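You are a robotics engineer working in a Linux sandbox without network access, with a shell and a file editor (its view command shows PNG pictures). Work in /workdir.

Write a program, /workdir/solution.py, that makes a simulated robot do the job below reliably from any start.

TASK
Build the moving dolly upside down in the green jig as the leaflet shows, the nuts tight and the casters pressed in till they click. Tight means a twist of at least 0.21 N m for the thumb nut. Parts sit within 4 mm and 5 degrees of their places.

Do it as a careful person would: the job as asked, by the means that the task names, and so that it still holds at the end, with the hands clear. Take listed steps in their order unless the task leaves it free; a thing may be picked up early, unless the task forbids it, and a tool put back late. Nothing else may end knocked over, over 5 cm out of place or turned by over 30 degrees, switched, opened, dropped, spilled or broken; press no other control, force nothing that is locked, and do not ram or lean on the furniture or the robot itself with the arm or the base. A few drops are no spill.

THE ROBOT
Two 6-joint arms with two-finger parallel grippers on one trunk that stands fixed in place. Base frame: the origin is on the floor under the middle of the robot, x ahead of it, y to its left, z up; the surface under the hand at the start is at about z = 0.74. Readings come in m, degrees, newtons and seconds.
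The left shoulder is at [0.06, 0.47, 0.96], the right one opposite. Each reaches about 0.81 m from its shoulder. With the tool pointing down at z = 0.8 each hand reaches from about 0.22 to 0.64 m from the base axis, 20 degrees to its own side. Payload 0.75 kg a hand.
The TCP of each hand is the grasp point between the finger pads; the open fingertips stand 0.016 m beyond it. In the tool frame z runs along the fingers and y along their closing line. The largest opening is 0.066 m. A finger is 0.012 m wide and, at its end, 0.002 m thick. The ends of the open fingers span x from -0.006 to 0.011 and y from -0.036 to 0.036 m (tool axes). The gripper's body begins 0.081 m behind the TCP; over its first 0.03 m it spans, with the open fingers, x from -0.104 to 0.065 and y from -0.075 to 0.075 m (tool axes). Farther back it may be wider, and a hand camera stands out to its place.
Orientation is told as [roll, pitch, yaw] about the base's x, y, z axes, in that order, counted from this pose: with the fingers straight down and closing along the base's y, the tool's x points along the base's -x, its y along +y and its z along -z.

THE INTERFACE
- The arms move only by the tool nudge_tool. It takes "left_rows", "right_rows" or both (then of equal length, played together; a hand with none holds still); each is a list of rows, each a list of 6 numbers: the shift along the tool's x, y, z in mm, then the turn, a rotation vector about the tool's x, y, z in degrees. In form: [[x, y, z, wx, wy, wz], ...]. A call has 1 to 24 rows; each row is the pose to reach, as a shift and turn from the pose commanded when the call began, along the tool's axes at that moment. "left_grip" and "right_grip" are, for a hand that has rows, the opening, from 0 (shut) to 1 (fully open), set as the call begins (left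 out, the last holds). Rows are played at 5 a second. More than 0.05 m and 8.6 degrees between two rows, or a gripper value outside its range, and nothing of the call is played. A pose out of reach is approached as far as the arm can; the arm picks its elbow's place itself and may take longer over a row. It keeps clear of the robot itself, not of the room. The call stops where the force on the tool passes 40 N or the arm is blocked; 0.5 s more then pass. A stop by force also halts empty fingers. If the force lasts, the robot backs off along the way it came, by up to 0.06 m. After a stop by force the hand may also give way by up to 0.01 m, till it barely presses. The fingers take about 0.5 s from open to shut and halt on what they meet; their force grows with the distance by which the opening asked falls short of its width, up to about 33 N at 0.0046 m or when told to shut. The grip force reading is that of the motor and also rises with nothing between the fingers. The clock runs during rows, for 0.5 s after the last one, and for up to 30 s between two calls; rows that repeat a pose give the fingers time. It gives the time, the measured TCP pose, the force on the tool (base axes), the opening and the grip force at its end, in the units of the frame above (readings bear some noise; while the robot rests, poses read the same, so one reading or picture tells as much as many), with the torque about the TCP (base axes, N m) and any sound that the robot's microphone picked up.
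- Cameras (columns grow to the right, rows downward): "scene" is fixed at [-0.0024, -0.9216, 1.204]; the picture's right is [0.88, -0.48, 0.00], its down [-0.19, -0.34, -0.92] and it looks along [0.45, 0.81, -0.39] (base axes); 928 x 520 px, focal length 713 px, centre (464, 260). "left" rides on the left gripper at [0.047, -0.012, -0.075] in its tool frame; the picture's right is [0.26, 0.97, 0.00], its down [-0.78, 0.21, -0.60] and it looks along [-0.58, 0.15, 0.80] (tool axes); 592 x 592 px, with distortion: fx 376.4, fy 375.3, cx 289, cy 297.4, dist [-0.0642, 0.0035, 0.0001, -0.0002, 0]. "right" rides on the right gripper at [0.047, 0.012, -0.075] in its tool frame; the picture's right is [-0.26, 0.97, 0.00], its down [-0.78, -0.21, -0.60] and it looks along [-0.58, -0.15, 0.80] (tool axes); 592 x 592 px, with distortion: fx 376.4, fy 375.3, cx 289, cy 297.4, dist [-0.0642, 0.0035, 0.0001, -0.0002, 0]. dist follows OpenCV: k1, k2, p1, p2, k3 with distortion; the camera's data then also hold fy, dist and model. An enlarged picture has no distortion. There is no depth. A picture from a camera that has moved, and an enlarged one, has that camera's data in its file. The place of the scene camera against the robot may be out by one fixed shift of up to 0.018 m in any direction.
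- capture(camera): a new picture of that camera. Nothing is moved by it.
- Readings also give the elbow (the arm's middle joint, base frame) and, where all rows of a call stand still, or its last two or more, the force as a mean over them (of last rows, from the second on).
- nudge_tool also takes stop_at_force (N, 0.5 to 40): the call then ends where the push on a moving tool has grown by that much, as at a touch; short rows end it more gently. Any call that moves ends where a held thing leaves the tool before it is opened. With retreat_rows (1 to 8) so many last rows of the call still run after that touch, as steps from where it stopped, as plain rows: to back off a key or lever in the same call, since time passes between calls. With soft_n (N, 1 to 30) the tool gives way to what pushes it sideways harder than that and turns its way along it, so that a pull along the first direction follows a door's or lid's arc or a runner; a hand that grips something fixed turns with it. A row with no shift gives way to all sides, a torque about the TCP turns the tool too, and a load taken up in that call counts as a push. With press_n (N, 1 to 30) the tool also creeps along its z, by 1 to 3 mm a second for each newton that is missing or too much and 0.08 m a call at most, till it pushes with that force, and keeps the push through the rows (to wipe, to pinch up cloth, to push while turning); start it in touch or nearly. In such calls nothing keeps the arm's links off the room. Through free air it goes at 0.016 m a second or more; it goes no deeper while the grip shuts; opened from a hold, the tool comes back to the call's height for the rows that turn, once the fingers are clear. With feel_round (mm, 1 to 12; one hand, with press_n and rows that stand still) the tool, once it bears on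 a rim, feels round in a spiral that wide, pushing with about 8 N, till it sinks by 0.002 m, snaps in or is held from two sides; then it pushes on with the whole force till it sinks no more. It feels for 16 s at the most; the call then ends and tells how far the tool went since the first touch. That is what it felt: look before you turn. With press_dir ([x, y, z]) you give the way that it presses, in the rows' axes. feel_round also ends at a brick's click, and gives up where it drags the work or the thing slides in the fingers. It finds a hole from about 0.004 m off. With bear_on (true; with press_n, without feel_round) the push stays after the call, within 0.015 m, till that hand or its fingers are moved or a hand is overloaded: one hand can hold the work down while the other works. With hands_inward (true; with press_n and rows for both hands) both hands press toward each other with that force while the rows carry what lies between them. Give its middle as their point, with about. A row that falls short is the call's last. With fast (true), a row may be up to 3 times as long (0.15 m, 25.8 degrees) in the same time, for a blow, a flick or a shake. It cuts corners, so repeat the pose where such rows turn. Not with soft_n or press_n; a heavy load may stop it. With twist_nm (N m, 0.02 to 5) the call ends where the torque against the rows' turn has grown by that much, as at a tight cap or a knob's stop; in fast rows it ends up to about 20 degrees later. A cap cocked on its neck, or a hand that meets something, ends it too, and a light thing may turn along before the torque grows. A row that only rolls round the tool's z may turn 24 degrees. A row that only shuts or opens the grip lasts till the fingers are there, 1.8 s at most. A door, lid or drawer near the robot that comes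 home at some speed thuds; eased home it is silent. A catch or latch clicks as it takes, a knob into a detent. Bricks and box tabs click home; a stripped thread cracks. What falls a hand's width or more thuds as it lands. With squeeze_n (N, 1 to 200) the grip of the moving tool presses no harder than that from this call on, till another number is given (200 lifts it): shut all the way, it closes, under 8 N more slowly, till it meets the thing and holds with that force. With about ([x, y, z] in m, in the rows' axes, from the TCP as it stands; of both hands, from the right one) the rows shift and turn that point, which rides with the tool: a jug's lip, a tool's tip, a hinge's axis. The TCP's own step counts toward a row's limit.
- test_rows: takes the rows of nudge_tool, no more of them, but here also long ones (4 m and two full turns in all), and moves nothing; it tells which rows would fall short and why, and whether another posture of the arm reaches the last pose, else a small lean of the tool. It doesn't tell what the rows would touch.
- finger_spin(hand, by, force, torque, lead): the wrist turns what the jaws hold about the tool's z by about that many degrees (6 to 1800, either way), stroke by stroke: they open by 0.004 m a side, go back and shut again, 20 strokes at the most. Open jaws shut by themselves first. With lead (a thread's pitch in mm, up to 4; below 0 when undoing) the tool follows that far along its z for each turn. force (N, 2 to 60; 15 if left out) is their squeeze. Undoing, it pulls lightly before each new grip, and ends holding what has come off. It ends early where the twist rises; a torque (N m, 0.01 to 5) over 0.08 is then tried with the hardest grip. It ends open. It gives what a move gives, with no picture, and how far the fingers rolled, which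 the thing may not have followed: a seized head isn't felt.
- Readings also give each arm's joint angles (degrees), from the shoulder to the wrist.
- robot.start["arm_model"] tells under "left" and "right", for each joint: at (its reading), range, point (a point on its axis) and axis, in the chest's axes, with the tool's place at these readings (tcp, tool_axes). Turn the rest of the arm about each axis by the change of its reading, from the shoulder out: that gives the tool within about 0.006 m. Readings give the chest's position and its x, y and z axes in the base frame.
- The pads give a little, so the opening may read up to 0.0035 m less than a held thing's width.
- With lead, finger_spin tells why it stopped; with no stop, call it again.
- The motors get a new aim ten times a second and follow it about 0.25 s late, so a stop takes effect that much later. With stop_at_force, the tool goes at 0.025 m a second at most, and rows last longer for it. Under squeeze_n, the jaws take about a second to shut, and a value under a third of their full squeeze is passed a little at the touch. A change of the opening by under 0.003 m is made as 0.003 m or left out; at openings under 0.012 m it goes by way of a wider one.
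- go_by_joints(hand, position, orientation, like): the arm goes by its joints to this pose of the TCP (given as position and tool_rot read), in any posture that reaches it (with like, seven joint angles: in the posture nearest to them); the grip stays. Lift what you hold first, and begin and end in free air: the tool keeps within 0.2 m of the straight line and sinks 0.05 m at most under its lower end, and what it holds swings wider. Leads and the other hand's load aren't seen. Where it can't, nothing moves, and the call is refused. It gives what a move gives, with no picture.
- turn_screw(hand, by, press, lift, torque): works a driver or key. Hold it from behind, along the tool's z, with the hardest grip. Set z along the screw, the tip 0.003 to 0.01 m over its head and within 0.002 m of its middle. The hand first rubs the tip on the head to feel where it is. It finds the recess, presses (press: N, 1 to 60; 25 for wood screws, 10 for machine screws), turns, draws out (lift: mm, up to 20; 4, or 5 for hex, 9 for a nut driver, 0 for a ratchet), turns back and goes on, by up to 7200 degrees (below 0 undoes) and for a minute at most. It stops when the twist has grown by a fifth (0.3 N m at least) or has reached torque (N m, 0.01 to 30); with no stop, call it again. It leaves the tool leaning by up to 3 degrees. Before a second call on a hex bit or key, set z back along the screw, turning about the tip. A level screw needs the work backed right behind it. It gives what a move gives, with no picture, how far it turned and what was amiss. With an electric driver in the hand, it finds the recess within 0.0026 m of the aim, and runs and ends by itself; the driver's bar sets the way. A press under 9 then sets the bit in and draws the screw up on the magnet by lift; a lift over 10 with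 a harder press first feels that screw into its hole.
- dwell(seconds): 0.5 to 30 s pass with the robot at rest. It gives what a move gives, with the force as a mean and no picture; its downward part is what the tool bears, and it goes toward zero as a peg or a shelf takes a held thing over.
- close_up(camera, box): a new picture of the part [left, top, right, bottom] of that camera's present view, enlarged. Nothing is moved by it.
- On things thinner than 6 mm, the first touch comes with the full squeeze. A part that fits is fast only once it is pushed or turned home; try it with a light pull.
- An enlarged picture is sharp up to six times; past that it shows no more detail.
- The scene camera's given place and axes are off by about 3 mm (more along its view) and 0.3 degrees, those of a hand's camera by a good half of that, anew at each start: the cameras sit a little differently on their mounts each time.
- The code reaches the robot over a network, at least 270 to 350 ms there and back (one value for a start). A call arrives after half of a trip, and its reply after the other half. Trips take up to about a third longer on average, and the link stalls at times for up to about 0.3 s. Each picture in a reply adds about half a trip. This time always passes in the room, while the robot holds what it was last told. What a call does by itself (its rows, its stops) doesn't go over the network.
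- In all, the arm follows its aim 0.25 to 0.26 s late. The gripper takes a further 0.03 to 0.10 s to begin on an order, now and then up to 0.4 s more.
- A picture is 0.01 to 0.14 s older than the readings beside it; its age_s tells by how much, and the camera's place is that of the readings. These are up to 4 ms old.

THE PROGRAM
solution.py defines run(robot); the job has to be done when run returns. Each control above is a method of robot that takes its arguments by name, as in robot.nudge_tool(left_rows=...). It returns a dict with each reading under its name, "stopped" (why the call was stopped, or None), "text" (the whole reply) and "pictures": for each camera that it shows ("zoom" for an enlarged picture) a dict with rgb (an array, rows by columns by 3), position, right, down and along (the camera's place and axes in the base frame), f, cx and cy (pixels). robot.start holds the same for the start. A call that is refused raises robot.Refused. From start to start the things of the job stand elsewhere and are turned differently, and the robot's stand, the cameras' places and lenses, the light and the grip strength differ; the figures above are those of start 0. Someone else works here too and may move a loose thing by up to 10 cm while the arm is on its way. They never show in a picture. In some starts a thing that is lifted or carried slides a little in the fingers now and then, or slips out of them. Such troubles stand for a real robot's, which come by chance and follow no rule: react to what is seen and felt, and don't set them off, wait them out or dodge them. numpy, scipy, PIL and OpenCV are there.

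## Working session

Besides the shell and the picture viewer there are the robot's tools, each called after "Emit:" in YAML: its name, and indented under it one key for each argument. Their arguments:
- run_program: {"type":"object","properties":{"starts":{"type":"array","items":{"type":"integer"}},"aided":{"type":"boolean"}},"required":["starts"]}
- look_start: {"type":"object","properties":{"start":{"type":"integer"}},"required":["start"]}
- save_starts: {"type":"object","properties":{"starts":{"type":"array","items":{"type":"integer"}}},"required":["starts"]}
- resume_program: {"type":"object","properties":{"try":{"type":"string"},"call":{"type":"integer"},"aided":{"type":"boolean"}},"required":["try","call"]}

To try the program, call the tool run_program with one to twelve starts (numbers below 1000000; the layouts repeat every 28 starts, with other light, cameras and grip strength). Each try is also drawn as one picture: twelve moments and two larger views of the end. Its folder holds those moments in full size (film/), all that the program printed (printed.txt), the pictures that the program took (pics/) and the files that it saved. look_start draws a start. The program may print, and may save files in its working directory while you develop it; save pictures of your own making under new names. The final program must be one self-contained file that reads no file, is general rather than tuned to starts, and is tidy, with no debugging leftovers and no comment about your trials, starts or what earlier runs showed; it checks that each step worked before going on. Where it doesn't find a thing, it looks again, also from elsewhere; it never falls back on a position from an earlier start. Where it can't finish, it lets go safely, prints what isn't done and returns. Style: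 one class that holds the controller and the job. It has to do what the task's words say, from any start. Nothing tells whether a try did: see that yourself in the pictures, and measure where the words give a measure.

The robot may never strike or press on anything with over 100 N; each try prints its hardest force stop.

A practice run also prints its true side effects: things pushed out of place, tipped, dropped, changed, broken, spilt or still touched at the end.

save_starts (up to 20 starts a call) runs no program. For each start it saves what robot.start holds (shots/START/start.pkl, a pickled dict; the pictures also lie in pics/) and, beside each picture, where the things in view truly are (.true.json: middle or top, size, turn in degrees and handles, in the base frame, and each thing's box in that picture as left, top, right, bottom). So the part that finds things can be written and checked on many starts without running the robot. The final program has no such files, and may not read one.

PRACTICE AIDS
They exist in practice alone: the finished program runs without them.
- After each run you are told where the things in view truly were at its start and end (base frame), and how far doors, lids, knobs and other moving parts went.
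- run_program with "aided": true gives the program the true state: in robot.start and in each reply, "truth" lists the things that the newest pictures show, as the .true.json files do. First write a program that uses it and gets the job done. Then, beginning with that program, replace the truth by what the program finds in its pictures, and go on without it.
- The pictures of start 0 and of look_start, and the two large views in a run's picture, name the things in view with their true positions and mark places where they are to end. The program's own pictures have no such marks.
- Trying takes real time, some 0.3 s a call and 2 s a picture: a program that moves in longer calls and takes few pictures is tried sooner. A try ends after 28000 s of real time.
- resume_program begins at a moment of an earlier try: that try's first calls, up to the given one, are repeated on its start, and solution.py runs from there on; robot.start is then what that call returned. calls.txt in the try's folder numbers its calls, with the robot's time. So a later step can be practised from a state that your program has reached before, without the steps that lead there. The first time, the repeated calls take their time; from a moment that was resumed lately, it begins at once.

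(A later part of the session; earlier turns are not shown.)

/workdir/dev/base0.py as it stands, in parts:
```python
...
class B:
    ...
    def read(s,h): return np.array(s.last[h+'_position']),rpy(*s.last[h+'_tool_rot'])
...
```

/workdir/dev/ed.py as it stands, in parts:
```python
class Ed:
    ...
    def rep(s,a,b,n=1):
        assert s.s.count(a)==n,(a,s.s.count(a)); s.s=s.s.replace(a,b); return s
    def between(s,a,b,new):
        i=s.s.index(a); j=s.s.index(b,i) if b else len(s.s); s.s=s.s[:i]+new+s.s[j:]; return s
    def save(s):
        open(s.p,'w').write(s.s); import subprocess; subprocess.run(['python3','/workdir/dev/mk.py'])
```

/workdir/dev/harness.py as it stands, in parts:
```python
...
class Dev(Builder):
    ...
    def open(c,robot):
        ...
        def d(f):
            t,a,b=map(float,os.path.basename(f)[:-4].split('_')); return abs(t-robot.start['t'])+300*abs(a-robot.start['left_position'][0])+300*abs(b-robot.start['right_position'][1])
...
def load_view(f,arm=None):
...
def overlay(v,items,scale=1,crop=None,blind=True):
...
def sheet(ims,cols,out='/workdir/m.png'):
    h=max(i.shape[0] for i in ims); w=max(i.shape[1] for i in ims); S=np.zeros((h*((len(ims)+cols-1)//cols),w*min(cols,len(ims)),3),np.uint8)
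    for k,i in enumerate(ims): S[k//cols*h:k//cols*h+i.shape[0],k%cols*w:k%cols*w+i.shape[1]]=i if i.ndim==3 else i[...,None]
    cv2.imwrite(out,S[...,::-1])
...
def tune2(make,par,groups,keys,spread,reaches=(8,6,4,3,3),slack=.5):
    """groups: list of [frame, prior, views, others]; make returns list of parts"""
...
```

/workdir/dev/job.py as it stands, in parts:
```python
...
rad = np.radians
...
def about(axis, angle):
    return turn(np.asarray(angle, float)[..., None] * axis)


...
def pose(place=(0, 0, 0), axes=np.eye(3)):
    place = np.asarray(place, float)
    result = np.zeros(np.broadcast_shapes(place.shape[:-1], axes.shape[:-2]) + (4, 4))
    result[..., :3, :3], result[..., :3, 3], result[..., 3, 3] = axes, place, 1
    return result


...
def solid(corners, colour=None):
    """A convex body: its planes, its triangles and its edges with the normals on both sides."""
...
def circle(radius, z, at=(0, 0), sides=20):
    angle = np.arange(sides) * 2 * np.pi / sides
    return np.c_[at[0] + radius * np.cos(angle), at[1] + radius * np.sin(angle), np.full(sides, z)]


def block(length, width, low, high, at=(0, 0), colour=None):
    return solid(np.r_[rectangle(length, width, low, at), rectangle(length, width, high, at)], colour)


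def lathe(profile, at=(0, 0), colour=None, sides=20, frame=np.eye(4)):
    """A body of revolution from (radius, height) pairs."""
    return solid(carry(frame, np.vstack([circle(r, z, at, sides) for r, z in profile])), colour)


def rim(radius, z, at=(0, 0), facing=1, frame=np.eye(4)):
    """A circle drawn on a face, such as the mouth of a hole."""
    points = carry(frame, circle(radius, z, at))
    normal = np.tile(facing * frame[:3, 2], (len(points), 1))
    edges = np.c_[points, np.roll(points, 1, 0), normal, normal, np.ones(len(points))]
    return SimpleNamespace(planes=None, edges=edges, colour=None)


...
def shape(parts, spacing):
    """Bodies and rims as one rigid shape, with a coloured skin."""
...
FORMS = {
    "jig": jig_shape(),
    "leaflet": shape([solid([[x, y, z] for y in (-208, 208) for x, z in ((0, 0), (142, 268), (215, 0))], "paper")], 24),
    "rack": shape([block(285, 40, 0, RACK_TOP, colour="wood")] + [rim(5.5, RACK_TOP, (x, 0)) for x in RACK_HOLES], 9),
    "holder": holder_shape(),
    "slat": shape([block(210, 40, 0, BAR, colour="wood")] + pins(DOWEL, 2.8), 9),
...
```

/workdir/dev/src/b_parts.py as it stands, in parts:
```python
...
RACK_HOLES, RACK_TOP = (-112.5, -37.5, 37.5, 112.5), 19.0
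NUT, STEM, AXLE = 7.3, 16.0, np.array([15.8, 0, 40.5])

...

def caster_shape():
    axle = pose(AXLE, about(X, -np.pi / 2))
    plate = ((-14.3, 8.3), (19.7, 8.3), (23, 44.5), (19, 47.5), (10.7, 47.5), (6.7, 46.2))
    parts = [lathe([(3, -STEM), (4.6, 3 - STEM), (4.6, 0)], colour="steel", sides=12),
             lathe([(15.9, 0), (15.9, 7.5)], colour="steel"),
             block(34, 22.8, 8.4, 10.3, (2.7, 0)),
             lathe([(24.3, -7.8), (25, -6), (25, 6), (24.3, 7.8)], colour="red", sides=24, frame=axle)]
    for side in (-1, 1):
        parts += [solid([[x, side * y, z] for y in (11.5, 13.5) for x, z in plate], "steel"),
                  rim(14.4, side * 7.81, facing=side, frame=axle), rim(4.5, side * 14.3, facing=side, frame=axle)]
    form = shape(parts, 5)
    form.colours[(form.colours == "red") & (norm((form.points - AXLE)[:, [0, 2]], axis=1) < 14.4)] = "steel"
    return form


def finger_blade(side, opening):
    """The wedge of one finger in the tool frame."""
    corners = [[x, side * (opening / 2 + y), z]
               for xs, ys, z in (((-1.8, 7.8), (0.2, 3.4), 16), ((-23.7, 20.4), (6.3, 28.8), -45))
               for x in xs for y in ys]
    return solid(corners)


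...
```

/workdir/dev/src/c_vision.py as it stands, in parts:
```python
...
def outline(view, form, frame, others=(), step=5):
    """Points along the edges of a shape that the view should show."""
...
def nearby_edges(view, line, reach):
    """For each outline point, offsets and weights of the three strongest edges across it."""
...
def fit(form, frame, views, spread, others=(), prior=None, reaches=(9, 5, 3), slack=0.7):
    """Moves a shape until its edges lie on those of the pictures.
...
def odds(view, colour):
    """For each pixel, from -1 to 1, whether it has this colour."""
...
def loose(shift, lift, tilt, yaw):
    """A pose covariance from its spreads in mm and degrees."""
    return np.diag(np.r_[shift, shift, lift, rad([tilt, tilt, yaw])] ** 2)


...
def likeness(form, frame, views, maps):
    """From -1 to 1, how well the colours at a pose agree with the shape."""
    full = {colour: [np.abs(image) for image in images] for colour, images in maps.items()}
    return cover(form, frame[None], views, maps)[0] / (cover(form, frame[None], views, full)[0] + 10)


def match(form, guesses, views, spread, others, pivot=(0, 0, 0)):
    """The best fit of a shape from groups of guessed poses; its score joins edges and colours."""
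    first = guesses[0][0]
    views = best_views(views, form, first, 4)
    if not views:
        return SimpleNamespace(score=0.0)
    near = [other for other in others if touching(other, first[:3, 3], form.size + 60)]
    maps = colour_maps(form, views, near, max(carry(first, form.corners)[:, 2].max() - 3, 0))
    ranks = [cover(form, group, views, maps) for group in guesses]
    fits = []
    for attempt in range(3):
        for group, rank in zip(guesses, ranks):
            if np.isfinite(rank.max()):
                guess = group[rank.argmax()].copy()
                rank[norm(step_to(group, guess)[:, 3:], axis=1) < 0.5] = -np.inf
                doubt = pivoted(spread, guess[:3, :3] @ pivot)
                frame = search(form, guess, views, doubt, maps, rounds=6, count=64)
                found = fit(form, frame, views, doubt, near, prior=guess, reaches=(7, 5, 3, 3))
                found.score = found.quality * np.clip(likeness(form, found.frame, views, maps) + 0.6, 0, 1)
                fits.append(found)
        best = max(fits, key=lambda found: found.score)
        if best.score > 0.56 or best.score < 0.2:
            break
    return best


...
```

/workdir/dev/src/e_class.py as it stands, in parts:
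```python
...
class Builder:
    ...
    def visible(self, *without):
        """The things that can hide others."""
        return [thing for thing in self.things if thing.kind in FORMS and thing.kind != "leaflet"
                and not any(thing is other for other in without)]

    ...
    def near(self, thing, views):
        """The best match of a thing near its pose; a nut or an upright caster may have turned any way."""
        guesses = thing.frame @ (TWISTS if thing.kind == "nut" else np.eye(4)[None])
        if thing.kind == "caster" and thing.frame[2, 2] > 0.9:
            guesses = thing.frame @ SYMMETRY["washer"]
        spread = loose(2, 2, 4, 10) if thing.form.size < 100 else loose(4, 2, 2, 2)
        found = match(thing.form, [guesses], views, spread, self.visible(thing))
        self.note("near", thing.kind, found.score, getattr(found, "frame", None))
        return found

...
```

```bash
cd /workdir; cat dev/harness.py; cat dev/lg; cat dev/det2.py; cat /tmp/n1.py; cat dev/ed.py; cat dev/dry.py; ls runs | tail -30
```

```text
import os
os.environ.setdefault('OPENBLAS_NUM_THREADS','1')
import sys,pickle,time,traceback
import job
from job import *
np.set_printoptions(precision=2,suppress=True,linewidth=200)
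def fmt(w):
    if isinstance(w,(float,np.floating)): return '%.2f'%w
    if isinstance(w,np.ndarray):
        if w.shape==(4,4): return '<%.1f %.1f %.1f | %.1f %.1f %.1f>'%(*w[:3,3],*Rotation.from_matrix(w[:3,:3]).as_euler('xyz',degrees=True))
        if w.shape==(6,): return '[%.1f %.1f %.1f | %.2f %.2f %.2f]'%(*w[:3],*np.degrees(w[3:]))
    return str(w)
class Dev(Builder):
    def __init__(s,robot):
        s.f=open('log.txt','w',buffering=1); s.n=0; s.t0=time.process_time(); s.calls=[]
        super().__init__(robot)
    def note(s,*w): print('%4d %6.1f c%.0f'%(s.n,s.reading['t'],time.process_time()-s.t0),*[fmt(x) for x in w],file=s.f)
    def call(s,control,**k):
        r=super().call(control,**k); s.n+=1
        s.calls.append((s.n,control,k,{a:b for a,b in r.items() if a!='pictures'}))
        for l in r.get('text','').split('\n'):
            if control!='capture' and not l.startswith(('t:','left_','right_','chest','left joints','right joints')) and l.strip(): s.note('  >>',control,l[:300])
        return r
    def send(s,arm,commands,grip=None,**k):
        r=super().send(arm,commands,grip,**k); s.moves=getattr(s,'moves',[]); s.moves.append((s.n,arm.name,np.array(commands),s.joints(arm))); return r
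    def look(s,arm):
        v=super().look(arm); v.n=s.n
        pickle.dump(dict(jpg=cv2.imencode('.png',v.rgb)[1],joints=v.joints,opening=v.opening,arm=v.arm,frame=v.frame,focal=v.focal,fingers=arm.fingers,table=v.table),open('v%04d.pkl'%s.n,'wb'))
        return v
    def mark(s,label):
        st={k:v for k,v in vars(s).items() if k not in('robot','f','calls','rooms','reading','t0')}
        os.makedirs('/workdir/ck',exist_ok=True)
        pickle.dump(st,open('/workdir/ck/%s.pkl'%s.key(s.reading),'wb')); s.note('MARK',label,'call',s.n); print('MARK',label,s.n) if s.loud else 0
    loud=False
    @staticmethod
    def key(r): return '%.1f_%.2f_%.2f'%(r['t'],r['left_position'][0],r['right_position'][1])
    @classmethod
    def open(c,robot):
        import glob
        if robot.start['t']<1: return c(robot),False
        s=c.__new__(c); s.robot=robot; s.reading=robot.start; s.f=open('log.txt','w',buffering=1); s.t0=time.process_time(); s.calls=[]; s.rooms=[]
        def d(f):
            t,a,b=map(float,os.path.basename(f)[:-4].split('_')); return abs(t-robot.start['t'])+300*abs(a-robot.start['left_position'][0])+300*abs(b-robot.start['right_position'][1])
        f=min(glob.glob('/workdir/ck/*.pkl'),key=d); vars(s).update(pickle.load(open(f,'rb'))); s.note('resumed',f,d(f))
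        for t in s.things:
            if t.kind in FORMS: t.form=FORMS[t.kind]
        return s,True
    def dump(s):
        pickle.dump(s.calls,open('calls.pkl','wb')); pickle.dump(s.arms,open('arms.pkl','wb')); pickle.dump(getattr(s,'moves',[]),open('moves.pkl','wb'))
def load_view(f,arm=None):
    d=pickle.load(open(f,'rb')); rgb=cv2.imdecode(d['jpg'],1)
    if not hasattr(load_view,'out'):
        load_view.out=develop(pickle.load(open('/workdir/shots/0/start.pkl','rb'))['pictures']['right']).outside
    v=SimpleNamespace(rgb=rgb,tone=np.uint8(cv2.GaussianBlur(15.7*np.sqrt(rgb.astype(np.float32)+8),(0,0),0.6)),focal=d['focal'],lens=np.array([[d['focal'],0,320],[0,d['focal'],320],[0,0,1]]),outside=load_view.out,backdrop=False,odds={},frame=d['frame'],joints=d['joints'],opening=d['opening'],arm=d['arm'],n=int(f[-8:-4]))
    a=arm or SimpleNamespace(fingers=d['fingers'])
    bodies=[part(side,v.opening) for part in (finger_blade,finger_root) for side in (-1,1)]
    v.blind=v.outside|silhouette(seen_from(v,inverse(a.fingers)),[b.corners for b in bodies],4)
    if arm: v.frame=camera_frame(arm,v.joints)
    v.table=d.get('table',table_colour(v))
    if v.table is None: v.table=np.log([135,115,100])
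    return v
def overlay(v,items,scale=1,crop=None,blind=True):
    im=v.rgb.copy()
    if blind: im[v.blind]=im[v.blind]//2+np.uint8([0,0,60])
    x0=y0=0
    if crop is not None:
        x0,y0,w=[int(c) for c in crop]; im=cv2.warpAffine(im,np.float32([[1,0,-x0],[0,1,-y0]]),(w,w))
    im=cv2.resize(im,None,fx=scale,fy=scale,interpolation=cv2.INTER_CUBIC if scale>=1 else cv2.INTER_AREA)
    for k,(form,frame) in enumerate(items):
        for p in outline(v,form,frame,step=max(1.5,4/scale)).pixels:
            cv2.circle(im,tuple(int(x) for x in((p-[x0,y0]+.5)*scale-.5)*16),10,(255,0,255) if k%2==0 else (0,255,255),-1,cv2.LINE_AA,4)
    if hasattr(v,'n'): cv2.putText(im,str(v.n),(3,14),0,.45,(255,255,0))
    return im
def sheet(ims,cols,out='/workdir/m.png'):
    h=max(i.shape[0] for i in ims); w=max(i.shape[1] for i in ims); S=np.zeros((h*((len(ims)+cols-1)//cols),w*min(cols,len(ims)),3),np.uint8)
    for k,i in enumerate(ims): S[k//cols*h:k//cols*h+i.shape[0],k%cols*w:k%cols*w+i.shape[1]]=i if i.ndim==3 else i[...,None]
    cv2.imwrite(out,S[...,::-1])
def sharp(form,frame,v,others=(),sig=1.0):
    o=outline(v,form,frame,others,2.5); off,w=nearby_edges(v,o,4)
    return np.array([(w*np.exp(-off**2/2/sig**2)).max(1,initial=0).sum(),len(off)])
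def tune(make,par,views,frames,keys,spread,steps=(1,.5,.25),others=None,priors=None):
    par=dict(par); others=others or [()]*len(views); priors=priors or list(frames)
    for st in steps:
        form=make(**par); frames=[fit(form,T,[v],spread,o,prior=P,reaches=(5,3),slack=0).frame for v,T,o,P in zip(views,frames,others,priors)]
        for k in keys:
            def sc(x):
                form=make(**{**par,k:x}); s=sum(sharp(form,T,v,o,max(1,st*1.5)) for v,T,o in zip(views,frames,others)); return s[0]/s[1]**.7
            xs=par[k]+st*np.array([0,-1,1,-2,2]); S=[sc(x) for x in xs]; par[k]=round(float(xs[np.argmax(S)]),2)
        print(par,round(max(S),3),flush=True)
    return par,frames
def tune2(make,par,groups,keys,spread,reaches=(8,6,4,3,3),slack=.5):
    """groups: list of [frame, prior, views, others]; make returns list of parts"""
    par=dict(par); P=len(keys)
    def pts(par): return np.vstack([p.corners if p.planes is not None else p.edges[:,:3] for p in make(**par)])
    for reach in reaches:
        form=shape(make(**par),10); C=pts(par); dC=np.stack([(pts({**par,k:par[k]+.01})-C)/.01 for k in keys],-1)
        E=form.edges; ia=norm(E[:,None,:3]-C,axis=2).argmin(1); ib=norm(E[:,None,3:6]-C,axis=2).argmin(1)
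        H=np.eye(P)*1.0; g=np.zeros(P); Q=[]
        for G in groups:
            f=fit(form,G[0],G[2],spread,G[3],prior=G[1],reaches=(reach,),slack=slack); G[0]=T=f.frame; Q.append(f.quality)
            n=P+6+2*len(G[2]); h=np.zeros((n,n)); b=np.zeros(n); h[P:P+6,P:P+6]=4*inverse(spread); b[P:P+6]=h[P:P+6,P:P+6]@step_to(G[1],T)
            for k,v in enumerate(G[2]):
                h[P+6+2*k:P+8+2*k,P+6+2*k:P+8+2*k]=np.eye(2)*4/(slack*v.focal/norm(v.frame[:3,3]-T[:3,3])+1e-3)**2
                o=outline(v,form,T,G[3],2.5)
                if len(o.points)<5: continue
                off,w=nearby_edges(v,o,reach+2); w=w*np.exp(-.5*(off/(reach/2.2))**2); W=w.sum(1); r=(w*off).sum(1)/(W+1e-9); W=W/(W+.15)
                run=E[:,3:6]-E[:,:3]; s=np.clip(((o.points[:,None]-E[:,:3])*run).sum(2)/(run*run).sum(1),0,1); e=norm(E[:,:3]+s[...,None]*run-o.points[:,None],axis=2).argmin(1); s=s[np.arange(len(e)),e][:,None,None]
                wd=carry(T,o.points); rate=((project(v,wd+.01*np.eye(3)[:,None])-o.pixels)*o.across).sum(2).T*100
                J=np.zeros((len(e),n)); J[:,:P]=np.einsum('ni,nip->np',rate@T[:3,:3],(1-s)*dC[ia[e]]+s*dC[ib[e]]); J[:,P:P+6]=np.c_[rate,np.cross(wd-T[:3,3],rate)]; J[:,P+6+2*k:P+8+2*k]=o.across
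                h+=J.T@(J*W[:,None]); b+=J.T@(W*r)
            S=h[:P,P:]@inverse(h[P:,P:]); H+=h[:P,:P]-S@h[P:,:P]; g+=b[:P]-S@b[P:]
        d=np.linalg.solve(H,g)*1.3
        for k,x in zip(keys,d): par[k]=round(float(par[k]+x),2)
    print({k:par[k] for k in keys},'q',np.round(Q,2),flush=True)
    return par
def run_views(run):
    arms={x.name:x for x in pickle.load(open(f'/workdir/runs/{run}/arms.pkl','rb'))}
    import glob
    return [load_view(f,arms[pickle.load(open(f,'rb'))['arm']]) for f in sorted(glob.glob(f'/workdir/runs/{run}/v*.pkl'))]
def truth(n,off=(445,-77,740)):
    import json,glob
    seen={}
    for f in glob.glob(f'/workdir/shots/{n%28}/pics/*.true.json'):
        for t in json.load(open(f))['things']: seen[tuple(t['centre'])]=SimpleNamespace(name=t['name'],p=np.array(t['centre'])*1000-off,yaw=t['yaw'],tilt=t['tilt'])
    return list(seen.values())
def near_views(V,p,dmax=330,r=0):
    return [v for v in V if norm(v.frame[:3,3]-p)<dmax and (p-v.frame[:3,3])@v.frame[:3,2]>30 and (np.abs(project(v,p)-320)<290+r).all() and (r or not lookup(v.blind,project(v,p)))]
def crop(v,p,size,items,px=280,blind=False):
    w=size*v.focal/((p-v.frame[:3,3])@v.frame[:3,2]); c=project(v,p); w=max(int(w),8); return overlay(v,items,px/w,(c[0]-w/2,c[1]-w/2,w),blind)
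class Dry(Builder):
    """planning-only dry run from a checkpoint"""
    loud=True
    @classmethod
    def at(c,t):
        import glob
        f=min(glob.glob('/workdir/ck/*.pkl'),key=lambda f:abs(float(os.path.basename(f).split('_')[0])-t))
        b=c.__new__(c); vars(b).update(pickle.load(open(f,'rb'))); b.rooms=[]; b.clock=0; b.reading={'right_gripper_force':0,'left_gripper_force':0,'t':0}
        for a in b.arms: a.q=a.aim; a.open=66
        for t in b.things:
            if t.kind in FORMS: t.form=FORMS[t.kind]
        return b
    def note(s,*w):
        if s.loud and w[0] not in('follow','closed','over','held','press','bring'): print('  %.0f c%.0f'%(s.clock,time.process_time()),*map(fmt,w))
    def mark(s,l): s.note('MARK',l)
    def dump(s): pass
    def joints(s,arm): return arm.q
    def opening(s,arm): return arm.width if arm.held else arm.open
    def anchor(s,arm): pass
    def send(s,arm,commands,grip=None,**k):
        arm.q=arm.aim; s.clock+=0.2*len(commands)+1
        if grip is not None: arm.open=grip
        return {'stopped':None,'text':'click','right_ft_force':0,'left_ft_force':0}
    def look(s,arm): s.clock+=.6; return SimpleNamespace(frame=camera_frame(arm,arm.q))
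    def refit(s,thing,views,spread,reaches=0): return SimpleNamespace(frame=thing.frame,quality=.8,count=100)
    def offset(s,*a): return np.eye(4)
    def relocate(s,thing): thing.score=.8
    def check_hold(s,arm): arm.held.frame=s.tool(arm)@arm.inside; return s.look(arm)
    def near(s,t,views): return SimpleNamespace(frame=t.frame,score=.8)
    def confirm(s,arm,thing,seat): thing.home=thing.frame=seat
    def locate(s,kind,last=None): return SimpleNamespace(frame=pose([-150,-150,FORMS[kind].corners[:,2].max()]),score=.8)
    def nut_on(s,arm,nut,stud): return np.r_[stud[:2],nut.frame[2,3]],nut.frame[2,3]
    def tighten(s,*a): return True
    def stroke(s,arm,centre,*a,**k): r=super().stroke(arm,centre,*a,**k); r['stopped']=centre[2]<60.6; return r
#!/bin/bash
# lg RUN [pattern]
grep -E "${2:-.}" /workdir/runs/$1/log.txt | sed -E 's/^ *([0-9]+) +([0-9]+)\.[0-9] c[0-9]+/\1 \2s/' | cut -c1-${W:-150}
import sys; sys.path.insert(0,'/workdir/dev')
from harness import *
NAMES={'board':'long board','rail':'carpeted rail','slat':'middle slat','nut':'thumb nut'}
MID={'board':[0,0,9],'rail':[0,0,27],'slat':[0,0,19],'caster':[3.5,0,16]}
for run in sys.argv[1:]:
    n=int(run.split('start')[1]); V=run_views(run)[:(99 if run[:3]=="011" else 28)]
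    if n==0: V=V[:15]+V[27:]
    t0=time.process_time(); T=truth(n)
    things=[SimpleNamespace(kind='jig',form=JIG,frame=np.eye(4))]
    f=find_leaflet(V); things.append(SimpleNamespace(kind='leaflet',form=FORMS['leaflet'],frame=f.frame)); print(run,'leaflet',fmt(f.frame),fmt(f.quality))
    for v in V: v.backdrop=silhouette(v,[carry(f.frame,FORMS["leaflet"].corners)],0)
    area=table_top(V); area=cv2.dilate(np.uint8(area),np.ones((7,7),np.uint8))>0; area&=relief(things[1:])[::3,::3,0]<=0
    for kind,count in (('board',2),('rack',1),('rail',2),('slat',1),('holder',1),('caster',4),('nut',4),('washer',4)):
        F=sightings(kind,V,area,(0,),things,count); out=[]
        for k,f in enumerate(F):
            if f.score<=0: continue
            p=spot(f.frame,MID.get(kind,[0,0,0])); d=min([norm(p-t.p) for t in T if t.name==NAMES.get(kind,kind)]+[99])
            out.append('%s%.2f:%s'%('| '*(k==count),f.score,'%.0f'%d if d<20 else '@%d,%d'%tuple(p[:2])))
            if k<count: things.append(SimpleNamespace(kind=kind,form=FORMS[kind],frame=f.frame))
        print(' ',kind,*out[:count+1],end='\n' if kind in('holder','washer') else ';')
    print('  cpu %.1f'%(time.process_time()-t0)); pickle.dump([(t.kind,t.frame) for t in things],open(f'runs/{run}/things.pkl','wb'))
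import sys; sys.path.insert(0,'/workdir/dev')
from harness import *
b=Dry.at(410.4); F=FORMS['caster']; t=b.all('caster')[1]
V=[load_view(f'/workdir/runs/030_start1/v{n:04d}.pkl') for n in (236,239,241,243,246,248,250)]
t.frame=pose([-76,140,51],about(Z,rad(-165)))
for vs in ([V[0]],[V[1]],[V[2]],[V[3]],V[1:3],V[3:]): Builder.near(b,t,vs)
ims=[]
for n,T in((210,'113.3 -211.2 40.2 91.8 0.6 -92.2'),(225,'85.7 -226.4 41.5 92.5 -0.1 -105.1'),(228,'-76.6 140.3 88.4 0.4 -0.3 -165.1')):
    x=list(map(float,T.split())); T=pose(x[:3],Rotation.from_euler('xyz',x[3:],degrees=True).as_matrix()); v=load_view(f'/workdir/runs/030_start1/v{n:04d}.pkl')
    im=v.rgb.copy(); o=outline(v,F,T,step=5); off,w=nearby_edges(v,o,3); g=(w*np.exp(-.5*(off/.6)**2)).sum(1); g=g/(g+.15)
    for p,k in zip(o.pixels,g): cv2.circle(im,tuple(int(c*16) for c in p),20,(0,255,0) if k>.4 else (255,0,255),-1,cv2.LINE_AA,4)
    ims.append(im[:400,:500])
sheet(ims,3)
class Ed:
    def __init__(s,f): s.p='/workdir/dev/src/'+f; s.s=open(s.p).read()
    def rep(s,a,b,n=1):
        assert s.s.count(a)==n,(a,s.s.count(a)); s.s=s.s.replace(a,b); return s
    def between(s,a,b,new):
        i=s.s.index(a); j=s.s.index(b,i) if b else len(s.s); s.s=s.s[:i]+new+s.s[j:]; return s
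    def save(s):
        open(s.p,'w').write(s.s); import subprocess; subprocess.run(['python3','/workdir/dev/mk.py'])
import sys; sys.path.insert(0,'/workdir/dev'); sys.path.insert(0,'/workdir')
import harness,solution
b=harness.Dry.at(float(sys.argv[1])); harness.Dev.open=classmethod(lambda c,r:(b,True)); solution.run(None)
011_start6
011_start8
011_start9
012_start1
012_start2
013_start1
014_start1
015_start1
016_start1
017_start1
018_start1
018_start2
018_start4
019_start1
020_start1
021_start1
021_start4
021_start5
022_start1
022_start2
022_start4
022_start5
023_start1
024_start1
025_start1
026_start1
027_start1
028_start1
029_start1
030_start1
```

View /workdir/start0/pics/000_scene.png

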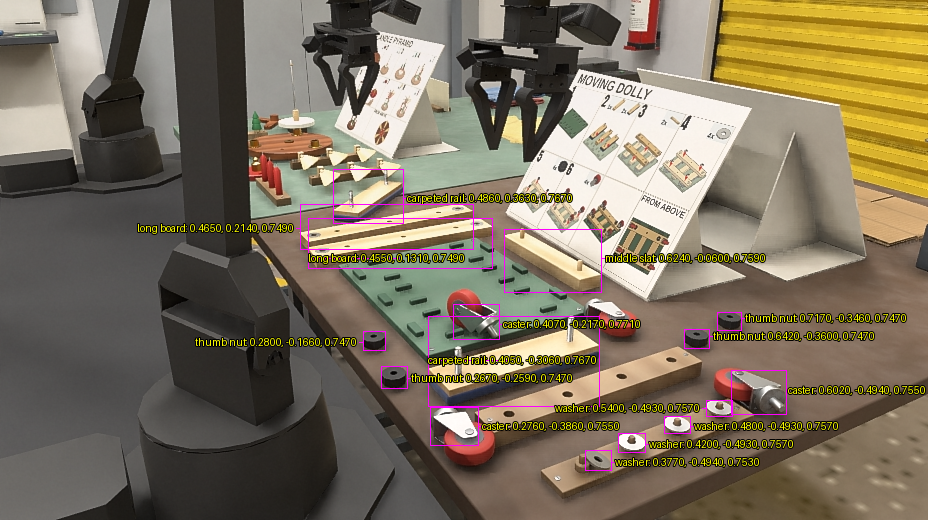

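```bash
cd /workdir; W=170 dev/lg 030_start1 'held|refit|near' | head -40; W=170 dev/lg 027_start1 'held|refit|near' | head -20
```

```text
204 418s refit caster 0.60 361 <115.9 -211.7 16.8 | 92.7 0.5 -91.3> [-0.2 0.8 1.5 | 1.08 -0.27 0.67]
210 428s held caster 33.80 0.54 423 <113.3 -211.2 40.2 | 91.8 0.6 -92.2> [2.1 1.7 -0.0 | 0.18 -0.30 -0.96]
212 431s held caster 33.80 0.55 419 <82.6 -227.8 43.9 | 93.3 -0.3 -104.8> [-0.0 0.0 -0.0 | -0.21 -0.17 0.06]
217 439s near caster 0.60 <85.3 -226.3 16.6 | 92.8 0.7 -104.7>
219 446s refit caster 0.52 276 <86.2 -227.0 15.9 | 92.6 1.3 -105.1> [0.9 -0.8 -0.7 | 0.64 0.05 -0.44]
225 457s held caster 33.50 0.40 420 <85.7 -226.4 41.5 | 92.5 -0.1 -105.1> [0.6 0.7 0.2 | -1.18 0.01 -0.13]
228 465s held caster 33.50 0.44 431 <-76.6 140.3 88.4 | 0.4 -0.3 -165.1> [-0.1 -0.2 -0.1 | -0.31 0.22 -0.12]
232 471s held caster 33.50 0.43 433 <-75.7 139.9 62.8 | 0.3 -0.1 -164.5> [-0.2 0.0 -0.1 | -0.08 0.26 0.23]
236 477s near caster 0.11 <-78.9 152.2 53.9 | -12.8 -0.7 -167.0>
243 495s near caster 0.16 <-73.5 137.4 54.9 | 9.1 -0.2 -154.0>
250 515s near caster 0.10 <-73.9 136.7 50.4 | 10.8 -7.0 -145.4>
279 581s refit caster 0.56 211 <174.1 -294.6 16.5 | 93.2 0.0 -3.9> [0.2 0.8 0.8 | 0.69 -0.30 0.46]
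285 591s held caster 33.50 0.43 434 <172.0 -293.1 38.0 | 92.9 0.4 -4.6> [-0.0 -0.6 0.4 | -0.16 -0.29 -0.60]
288 601s held caster 33.50 0.44 428 <-63.1 131.2 88.3 | 0.4 -0.3 -166.5> [-0.2 0.1 -0.0 | 0.13 0.31 -0.10]
292 607s held caster 33.50 0.25 428 <-61.2 135.4 69.1 | -1.7 -0.6 -167.7> [-0.3 -0.1 0.3 | 1.08 1.48 -1.59]
301 629s near caster 0.08 <-66.4 142.2 64.3 | 7.4 19.9 164.1>
307 647s near caster 0.07 <-65.3 143.5 61.6 | 6.8 21.4 164.3>
341 740s near caster 0.55 <285.4 -277.3 17.2 | 92.6 0.0 -16.4>
351 771s near caster 0.65 <286.1 -277.2 16.6 | 92.7 1.0 -16.3>
361 799s near caster 0.58 <285.4 -277.3 18.0 | 93.0 -0.1 -16.3>
371 831s near caster 0.59 <285.2 -277.3 17.9 | 92.8 0.2 -16.1>
381 858s near caster 0.62 <285.4 -277.3 17.9 | 92.5 -0.3 -16.3>
391 891s near caster 0.57 <285.5 -277.0 17.4 | 93.1 0.0 -16.3>
401 919s near caster 0.56 <285.6 -277.1 17.2 | 93.1 0.4 -16.2>
411 952s near caster 0.56 <285.4 -277.3 17.5 | 92.8 0.3 -16.2>
421 980s near caster 0.56 <285.4 -277.0 19.0 | 93.4 0.1 -16.0>
431 1014s near caster 0.56 <285.3 -277.0 17.5 | 92.7 -0.1 -16.4>
441 1043s near caster 0.55 <285.5 -277.1 17.3 | 93.1 0.7 -16.1>
205 420s refit caster 0.62 351 <115.9 -212.1 17.0 | 92.9 0.5 -91.5> [-0.2 0.4 1.7 | 1.08 -0.47 0.50]
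211 430s held caster 34.10 0.54 329 <114.0 -213.8 42.6 | 93.4 0.9 -91.3> [1.6 0.5 0.8 | 0.69 -1.10 0.36]
213 434s held caster 34.10 0.54 328 <112.5 -215.7 82.2 | 93.2 0.7 -91.8> [-0.0 0.0 -0.0 | 0.03 -0.01 0.01]
215 440s held caster 34.10 0.52 328 <-61.9 -261.8 47.7 | 94.2 0.2 165.3> [0.3 0.1 0.4 | -0.39 -0.22 0.50]
220 448s near caster 0.63 <-61.2 -260.3 16.4 | 92.6 1.1 165.0>
226 459s near caster 0.60 <-60.9 -260.2 16.9 | 93.2 0.5 164.8>
228 467s refit caster 0.63 344 <-61.4 -260.3 16.6 | 92.6 1.1 164.9> [-0.5 -0.2 -0.3 | 0.43 -0.65 0.09]
234 478s held caster 34.10 0.55 332 <-63.0 -262.5 44.8 | 94.1 0.4 165.3> [1.1 -0.1 0.4 | -0.98 0.68 0.56]
236 482s held caster 34.10 0.55 331 <-64.1 -264.0 88.1 | 94.3 -0.1 164.4> [-0.3 0.0 -0.3 | 0.11 0.23 -0.48]
238 487s held caster 34.10 0.55 329 <-93.5 -206.8 47.7 | 93.8 0.1 74.6> [0.1 0.2 0.3 | -0.01 0.33 -0.34]
243 496s near caster 0.59 <-93.1 -209.5 14.5 | 90.7 0.5 76.6>
249 510s near caster 0.65 <-93.6 -209.7 16.5 | 92.3 0.3 76.2>
251 515s refit caster 0.60 347 <-93.6 -209.4 15.7 | 91.6 0.7 76.3> [0.1 0.3 -0.8 | -0.49 -0.60 0.20]
257 525s held caster 34.10 0.55 330 <-95.3 -209.7 45.1 | 94.0 1.2 76.5> [0.9 -0.7 1.0 | 0.20 2.01 0.33]
259 529s held caster 34.10 0.58 327 <-96.9 -210.0 89.1 | 93.9 2.0 77.1> [-0.1 -0.5 0.4 | -0.57 0.20 0.94]
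261 532s held caster 34.10 0.57 326 <57.5 -230.6 47.2 | 93.6 -0.1 60.1> [0.0 0.1 -0.2 | 0.27 -0.29 -0.13]
266 540s near caster 0.58 <58.4 -231.6 17.2 | 92.7 0.9 60.2>
273 558s near caster 0.61 <57.9 -231.7 17.1 | 93.0 0.2 59.9>
276 569s refit caster 0.52 311 <58.6 -231.7 16.9 | 92.8 0.6 59.8> [0.7 -0.0 -0.2 | -0.42 0.06 -0.15]
282 579s held caster 34.10 0.48 471 <58.3 -232.1 45.6 | 92.8 0.8 60.3> [-0.8 -1.1 -0.1 | 0.14 -0.16 0.57]
```

```bash
cd /workdir; cat > /tmp/t2.py <<'EOF'
import sys,re; sys.path.insert(0,'/workdir/dev')
from harness import *
def make(rs=4.6,rt=3,ct=3,rf=15.9,hf=7.5,rw=25,rc=24.3,ww=7.8,wc=6,ax=15.8,az=40.5,yi=11.5,yo=13.5,rh=14.4,yh=7.81,rb=4.5,yb=14.3,x0=-14.3,x1=19.7,z0=8.3,x2=23,z2=44.5,x3=19,z3=47.5,x4=10.7,x5=6.7,z5=46.2,st=16,zb=10.3):
    A=np.array([ax,0,az]); axle = pose(A, about(X, -np.pi / 2))
    plate = ((x0, z0), (x1, z0), (x2, z2), (x3, z3), (x4, z3), (x5, z5))
    parts = [lathe([(rt, -st), (rs, ct - st), (rs, 0)], colour="steel", sides=12),
             lathe([(rf, 0), (rf, hf)], colour="steel"),
             block(x1-x0, 2*yi-.2, z0+.1, zb, ((x0+x1)/2, 0)),
             lathe([(rc, -ww), (rw, -wc), (rw, wc), (rc, ww)], colour="red", sides=24, frame=axle)]
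    for side in (-1, 1):
        parts += [solid([[x, side * y, z] for y in (yi, yo) for x, z in plate], "steel"),
                  rim(rh, side * (ww+.01), facing=side, frame=axle), rim(rb, side * yb, facing=side, frame=axle)]
    return parts
import inspect
par={k:v.default for k,v in inspect.signature(make).parameters.items()}
G=[]
for run in('030_start1','027_start1'):
    for l in open(f'/workdir/runs/{run}/log.txt'):
        m=re.match(r' *(\d+) .* (held|refit) caster .*?([\d.]+) (\d+) <(.*?)>',l)
        if m and float(m[3])>.39:
            x=list(map(float,m[5].replace('|','').split())); T=pose(x[:3],Rotation.from_euler('xyz',x[3:],degrees=True).as_matrix())
            G.append([T,T.copy(),[load_view(f'/workdir/runs/{run}/v{int(m[1]):04d}.pkl')],()])
print(len(G))
keys='rs rt ct rf hf rw rc ww wc yi yo rh rb yb x0 x1 z0 x2 z2 x3 z3 x4 x5 z5 st az'.split()
p=tune2(make,par,G,keys,loose(2,2,3,3),reaches=(6,5,4,3,3,3),slack=0)
F=shape(make(**p),5); ims=[]
for g in (G[1],G[4],G[5]):
    v=g[2][0]; im=v.rgb.copy(); o=outline(v,F,g[0],step=5); off,w=nearby_edges(v,o,3); gg=(w*np.exp(-.5*(off/.6)**2)).sum(1); gg=gg/(gg+.15)
    for q,k in zip(o.pixels,gg): cv2.circle(im,tuple(int(c*16) for c in q),14,(0,255,0) if k>.4 else (255,0,255),-1,cv2.LINE_AA,4)
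    ims.append(im[:400,:500])
sheet(ims,3)
EOF
python3 /tmp/t2.py
```

```text
26
{'rs': 4.93, 'rt': 3.56, 'ct': 2.25, 'rf': 15.85, 'hf': 7.4, 'rw': 25.01, 'rc': 24.41, 'ww': 7.23, 'wc': 5.56, 'yi': 11.51, 'yo': 13.3, 'rh': 14.56, 'rb': 4.61, 'yb': 14.02, 'x0': -14.56, 'x1': 19.79, 'z0': 8.05, 'x2': 23.28, 'z2': 43.8, 'x3': 20.04, 'z3': 47.43, 'x4': 9.36, 'x5': 6.88, 'z5': 45.89, 'st': 16.08, 'az': 40.6} q [0.65 0.57 0.59 0.56 0.48 0.54 0.53 0.57 0.52 0.55 0.64 0.59 0.6  0.58 0.63 0.6  0.59 0.6  0.63 0.59 0.6  0.6  0.54 0.54 0.49 0.49]
```

View /workdir/m.png

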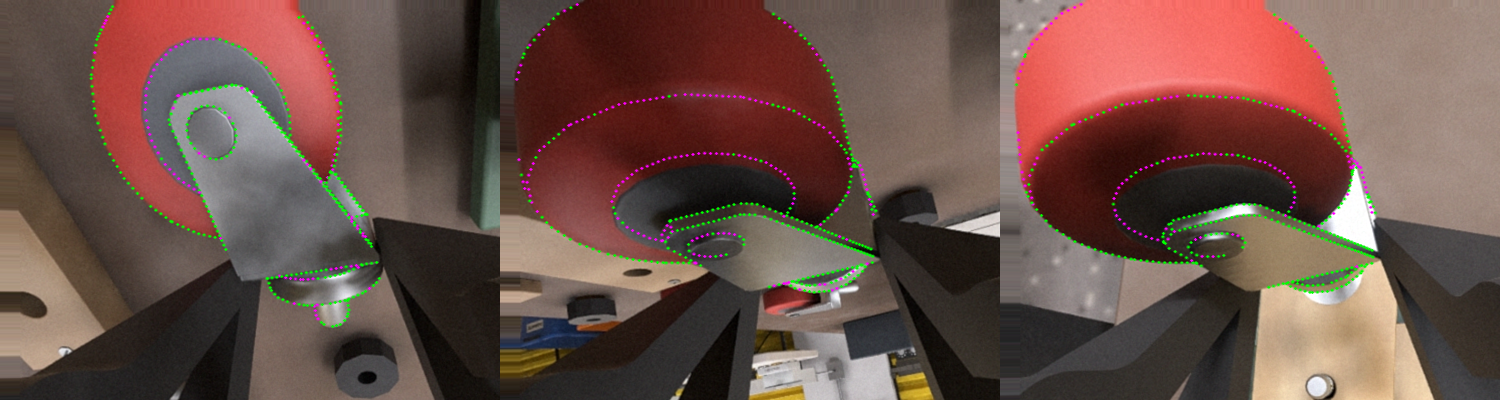

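```bash
cd /workdir; python3 - <<'EOF'
s=open('/tmp/t2.py').read()
s=s.replace("rs=4.6,rt=3,ct=3,rf=15.9,hf=7.5,rw=25,rc=24.3,ww=7.8,wc=6,ax=15.8,az=40.5,yi=11.5,yo=13.5,rh=14.4,yh=7.81,rb=4.5,yb=14.3,x0=-14.3,x1=19.7,z0=8.3,x2=23,z2=44.5,x3=19,z3=47.5,x4=10.7,x5=6.7,z5=46.2,st=16,zb=10.3",
"rs=4.9,rt=3.5,ct=2.3,rf=15.85,hf=7.4,rw=25,rc=24.3,ww=8.3,wc=6,ax=15.8,az=40.6,yi=11.5,yo=13.3,rh=14.2,yh=9.3,rb=4.6,yb=14.3,x0=-14.5,x1=19.8,z0=8.1,x2=23.3,z2=43.8,x3=20,z3=47.4,x4=9.4,x5=6.9,z5=45.9,st=16,zb=10.3")
s=s.replace("rim(rh, side * (ww+.01), facing=side, frame=axle)","rim(rh, side * yh, facing=side, frame=axle)")
s=s.replace("yo rh rb","yo rh yh rb")
open('/tmp/t2.py','w').write(s)
EOF
python3 /tmp/t2.py
```

```text
26
{'rs': 4.94, 'rt': 3.58, 'ct': 2.26, 'rf': 15.86, 'hf': 7.4, 'rw': 25.0, 'rc': 24.5, 'ww': 7.08, 'wc': 5.62, 'yi': 11.57, 'yo': 13.33, 'rh': 14.63, 'yh': 8.99, 'rb': 4.62, 'yb': 14.06, 'x0': -14.53, 'x1': 19.81, 'z0': 8.08, 'x2': 23.3, 'z2': 43.82, 'x3': 20.07, 'z3': 47.44, 'x4': 9.41, 'x5': 6.88, 'z5': 45.82, 'st': 16.08, 'az': 40.59} q [0.68 0.64 0.64 0.64 0.57 0.61 0.61 0.64 0.62 0.59 0.67 0.64 0.65 0.64 0.65 0.65 0.64 0.66 0.67 0.65 0.66 0.67 0.61 0.63 0.58 0.57]
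```

View /workdir/m.png

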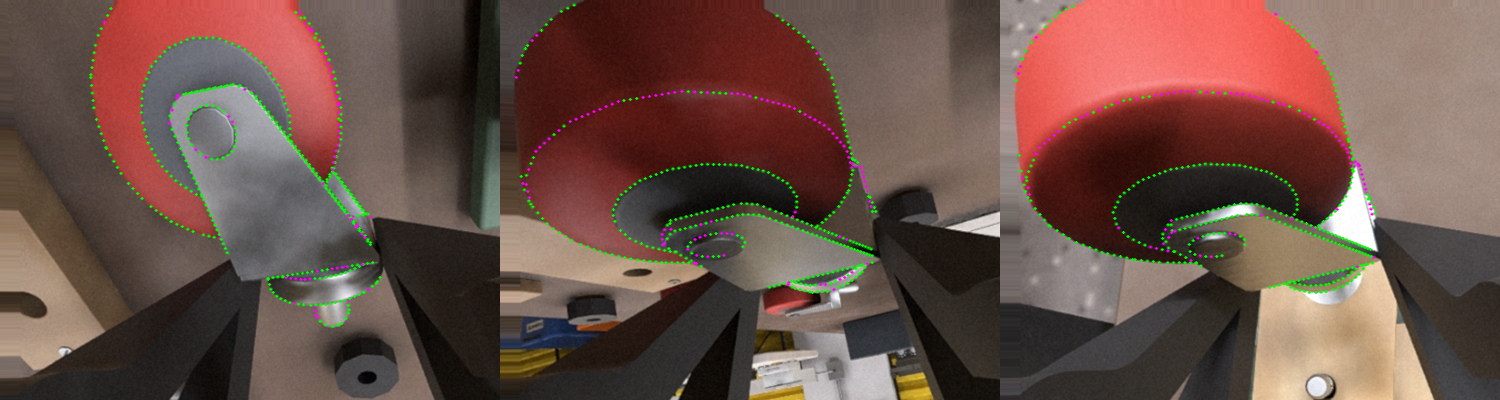

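```bash
cd /workdir/dev; python3 - <<'EOF'
from ed import Ed
Ed('b_parts.py').between("def caster_shape():","def finger_blade",'''def caster_shape():
    axle = pose(AXLE, about(X, -np.pi / 2))
    plate = ((-14.5, 8.1), (19.8, 8.1), (23.3, 43.8), (20.1, 47.4), (9.4, 47.4), (6.9, 45.8))
    parts = [lathe([(3.5, -STEM), (4.9, 2.3 - STEM), (4.9, 0)], colour="steel", sides=12),
             lathe([(15.9, 0), (15.9, 7.4)], colour="steel"),
             block(34.2, 22.9, 8.2, 10.3, (2.7, 0)),
             lathe([(24.5, -7.1), (25, -5.6), (25, 5.6), (24.5, 7.1)], colour="red", sides=24, frame=axle)]
    for side in (-1, 1):
        parts += [solid([[x, side * y, z] for y in (11.6, 13.3) for x, z in plate], "steel"),
                  rim(14.6, side * 9, facing=side, frame=axle), rim(4.6, side * 14.2, facing=side, frame=axle)]
    form = shape(parts, 5)
    form.colours[(form.colours == "red") & (norm((form.points - AXLE)[:, [0, 2]], axis=1) < 14.6)] = "steel"
    return form


''').rep("np.array([15.8, 0, 40.5])","np.array([15.8, 0, 40.6])").save()
Ed('c_vision.py').rep('''                found = fit(form, frame, views, doubt, near, prior=guess, reaches=(7, 5, 3, 3))
                found.score = found.quality * np.clip(likeness(form, found.frame, views, maps) + 0.6, 0, 1)
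                fits.append(found)
''','''                settle(frame, guess, doubt)
''').rep('''    fits = []
    for attempt in range(3):
''','''    fits = []

    def settle(frame, guess, doubt):
        found = fit(form, frame, views, doubt, near, prior=guess, reaches=(7, 5, 3, 3))
        found.score = found.quality * np.clip(likeness(form, found.frame, views, maps) + 0.6, 0, 1)
        fits.append(found)

    if known:
        settle(first, first, spread)
    for attempt in range(3):
''').rep("def match(form, guesses, views, spread, others, pivot=(0, 0, 0)):\n    \"\"\"The best fit of a shape from groups of guessed poses; its score joins edges and colours.\"\"\"",
"def match(form, guesses, views, spread, others, pivot=(0, 0, 0), known=False):\n    \"\"\"The best fit of a shape from groups of guessed poses; its score joins edges and colours.\n\n    If the first pose is known from before, it is also tried as it stands.\n    \"\"\"").save()
Ed('e_class.py').rep("found = match(thing.form, [guesses], views, spread, self.visible(thing))","found = match(thing.form, [guesses], views, spread, self.visible(thing), known=True)").save()
EOF
cd /workdir; python3 /tmp/n1.py; python3 dev/det2.py 011_start8 011_start0 011_start2 011_start6 011_start7 011_start9 011_start10 011_start11 2>&1 | cut -c1-260
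```

```text
  0 c1 near caster 0.25 <-75.4 140.7 54.1 | -0.1 0.3 -164.1>
  0 c1 near caster 0.50 <-75.5 140.5 53.6 | 0.4 0.2 -164.1>
  0 c1 near caster 0.46 <-75.9 140.8 53.4 | -0.5 -0.3 -164.7>
  0 c1 near caster 0.40 <-80.5 135.7 53.1 | 9.2 1.6 126.7>
  0 c2 near caster 0.48 <-75.8 140.8 53.6 | -0.3 -0.2 -164.7>
  0 c2 near caster 0.50 <-75.7 141.3 52.3 | 0.1 -0.6 127.1>
011_start8 leaflet <243.0 108.9 0.1 | -0.4 0.2 1.4> 0.59
  board 0.72:0 0.62:1;  rack 0.64:@5,-320;  rail 0.69:1 0.50:18 | 0.48:@88,313;  slat 0.63:1;  holder 0.53:@5,-415
  caster 0.64:@249,-315 0.59:1 0.57:1 0.54:1;  nut 0.69:1 0.67:1 0.66:1 0.63:0;  washer 0.78:1 0.76:1 0.76:1 0.73:1
  cpu 10.3
011_start0 leaflet <230.1 60.3 0.2 | -1.3 0.0 -8.0> 0.40
  board 0.76:1 0.75:1;  rack 0.76:@5,-320;  rail 0.70:0 0.67:1 | 0.47:@61,206;  slat 0.69:1;  holder 0.55:@4,-416
  caster 0.72:1 0.69:@125,-181 0.66:1 0.61:1;  nut 0.76:1 0.75:0 0.71:1 0.18:@-197,99 | 0.17:@-216,350;  washer 0.79:1 0.79:1 0.79:1 0.75:1
  cpu 13.1
011_start2 leaflet <241.7 -31.6 0.4 | 0.2 0.1 1.8> 0.75
  board 0.73:1 0.70:2;  rack 0.73:@4,-320;  rail 0.70:2 0.63:0;  slat 0.72:1;  holder 0.53:@4,-415
  caster 0.70:2 0.69:1 0.67:0 0.65:@225,-337;  nut 0.72:1 0.71:1 0.71:0 0.69:0;  washer 0.79:0 0.79:0 0.77:1 0.77:1
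  cpu 9.9
011_start6 leaflet <238.9 -22.3 0.2 | 0.2 0.4 2.6> 0.71
  board 0.71:2 0.71:1;  rack 0.73:@5,-321;  rail 0.69:1 0.65:2;  slat 0.68:1;  holder 0.45:@2,-417 | 0.15:@136,-324
  caster 0.71:1 0.67:@188,-325 0.63:2 0.31:8 | 0.25:@240,27;  nut 0.75:1 0.74:0 0.74:1 0.71:1;  washer 0.77:2 0.76:1 0.75:2 0.75:1
  cpu 13.9
Traceback (most recent call last):
  File "/workdir/dev/det2.py", line 6, in <module>
    n=int(run.split('start')[1]); V=run_views(run)[:(99 if run[:3]=="011" else 28)]
                                    ~~~~~~~~~^^^^^
  File "/workdir/dev/harness.py", line 117, in run_views
    arms={x.name:x for x in pickle.load(open(f'/workdir/runs/{run}/arms.pkl','rb'))}
                                        ~~~~^^^^^^^^^^^^^^^^^^^^^^^^^^^^^^^^^^^^^^
FileNotFoundError: [Errno 2] No such file or directory: '/workdir/runs/011_start7/arms.pkl'
```

```bash
cd /workdir; cat > /tmp/n2.py <<'EOF'
import sys; sys.path.insert(0,'/workdir/dev')
from harness import *
F=FORMS['caster']
ims=[]
for n,T in ((236,pose([-75.4,140.7,54.1],about(Z,rad(-164.1)))),(241,pose([-75.4,140.7,54.1],about(Z,rad(-164.1)))),(246,pose([-75.7,141.3,52.3],about(Z,rad(127))))):
    v=load_view(f'/workdir/runs/030_start1/v{n:04d}.pkl'); ims.append(overlay(v,[(F,T)],0.6))
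    o=np.stack([odds(v,'red'),odds(v,'steel'),0*odds(v,'red')],-1); ims.append(cv2.resize(np.uint8(127+127*o),None,fx=.6,fy=.6))
sheet([ims[i] for i in (0,2,4,1,3,5)],3)
EOF
python3 /tmp/n2.py
```

```text
(no output)
```

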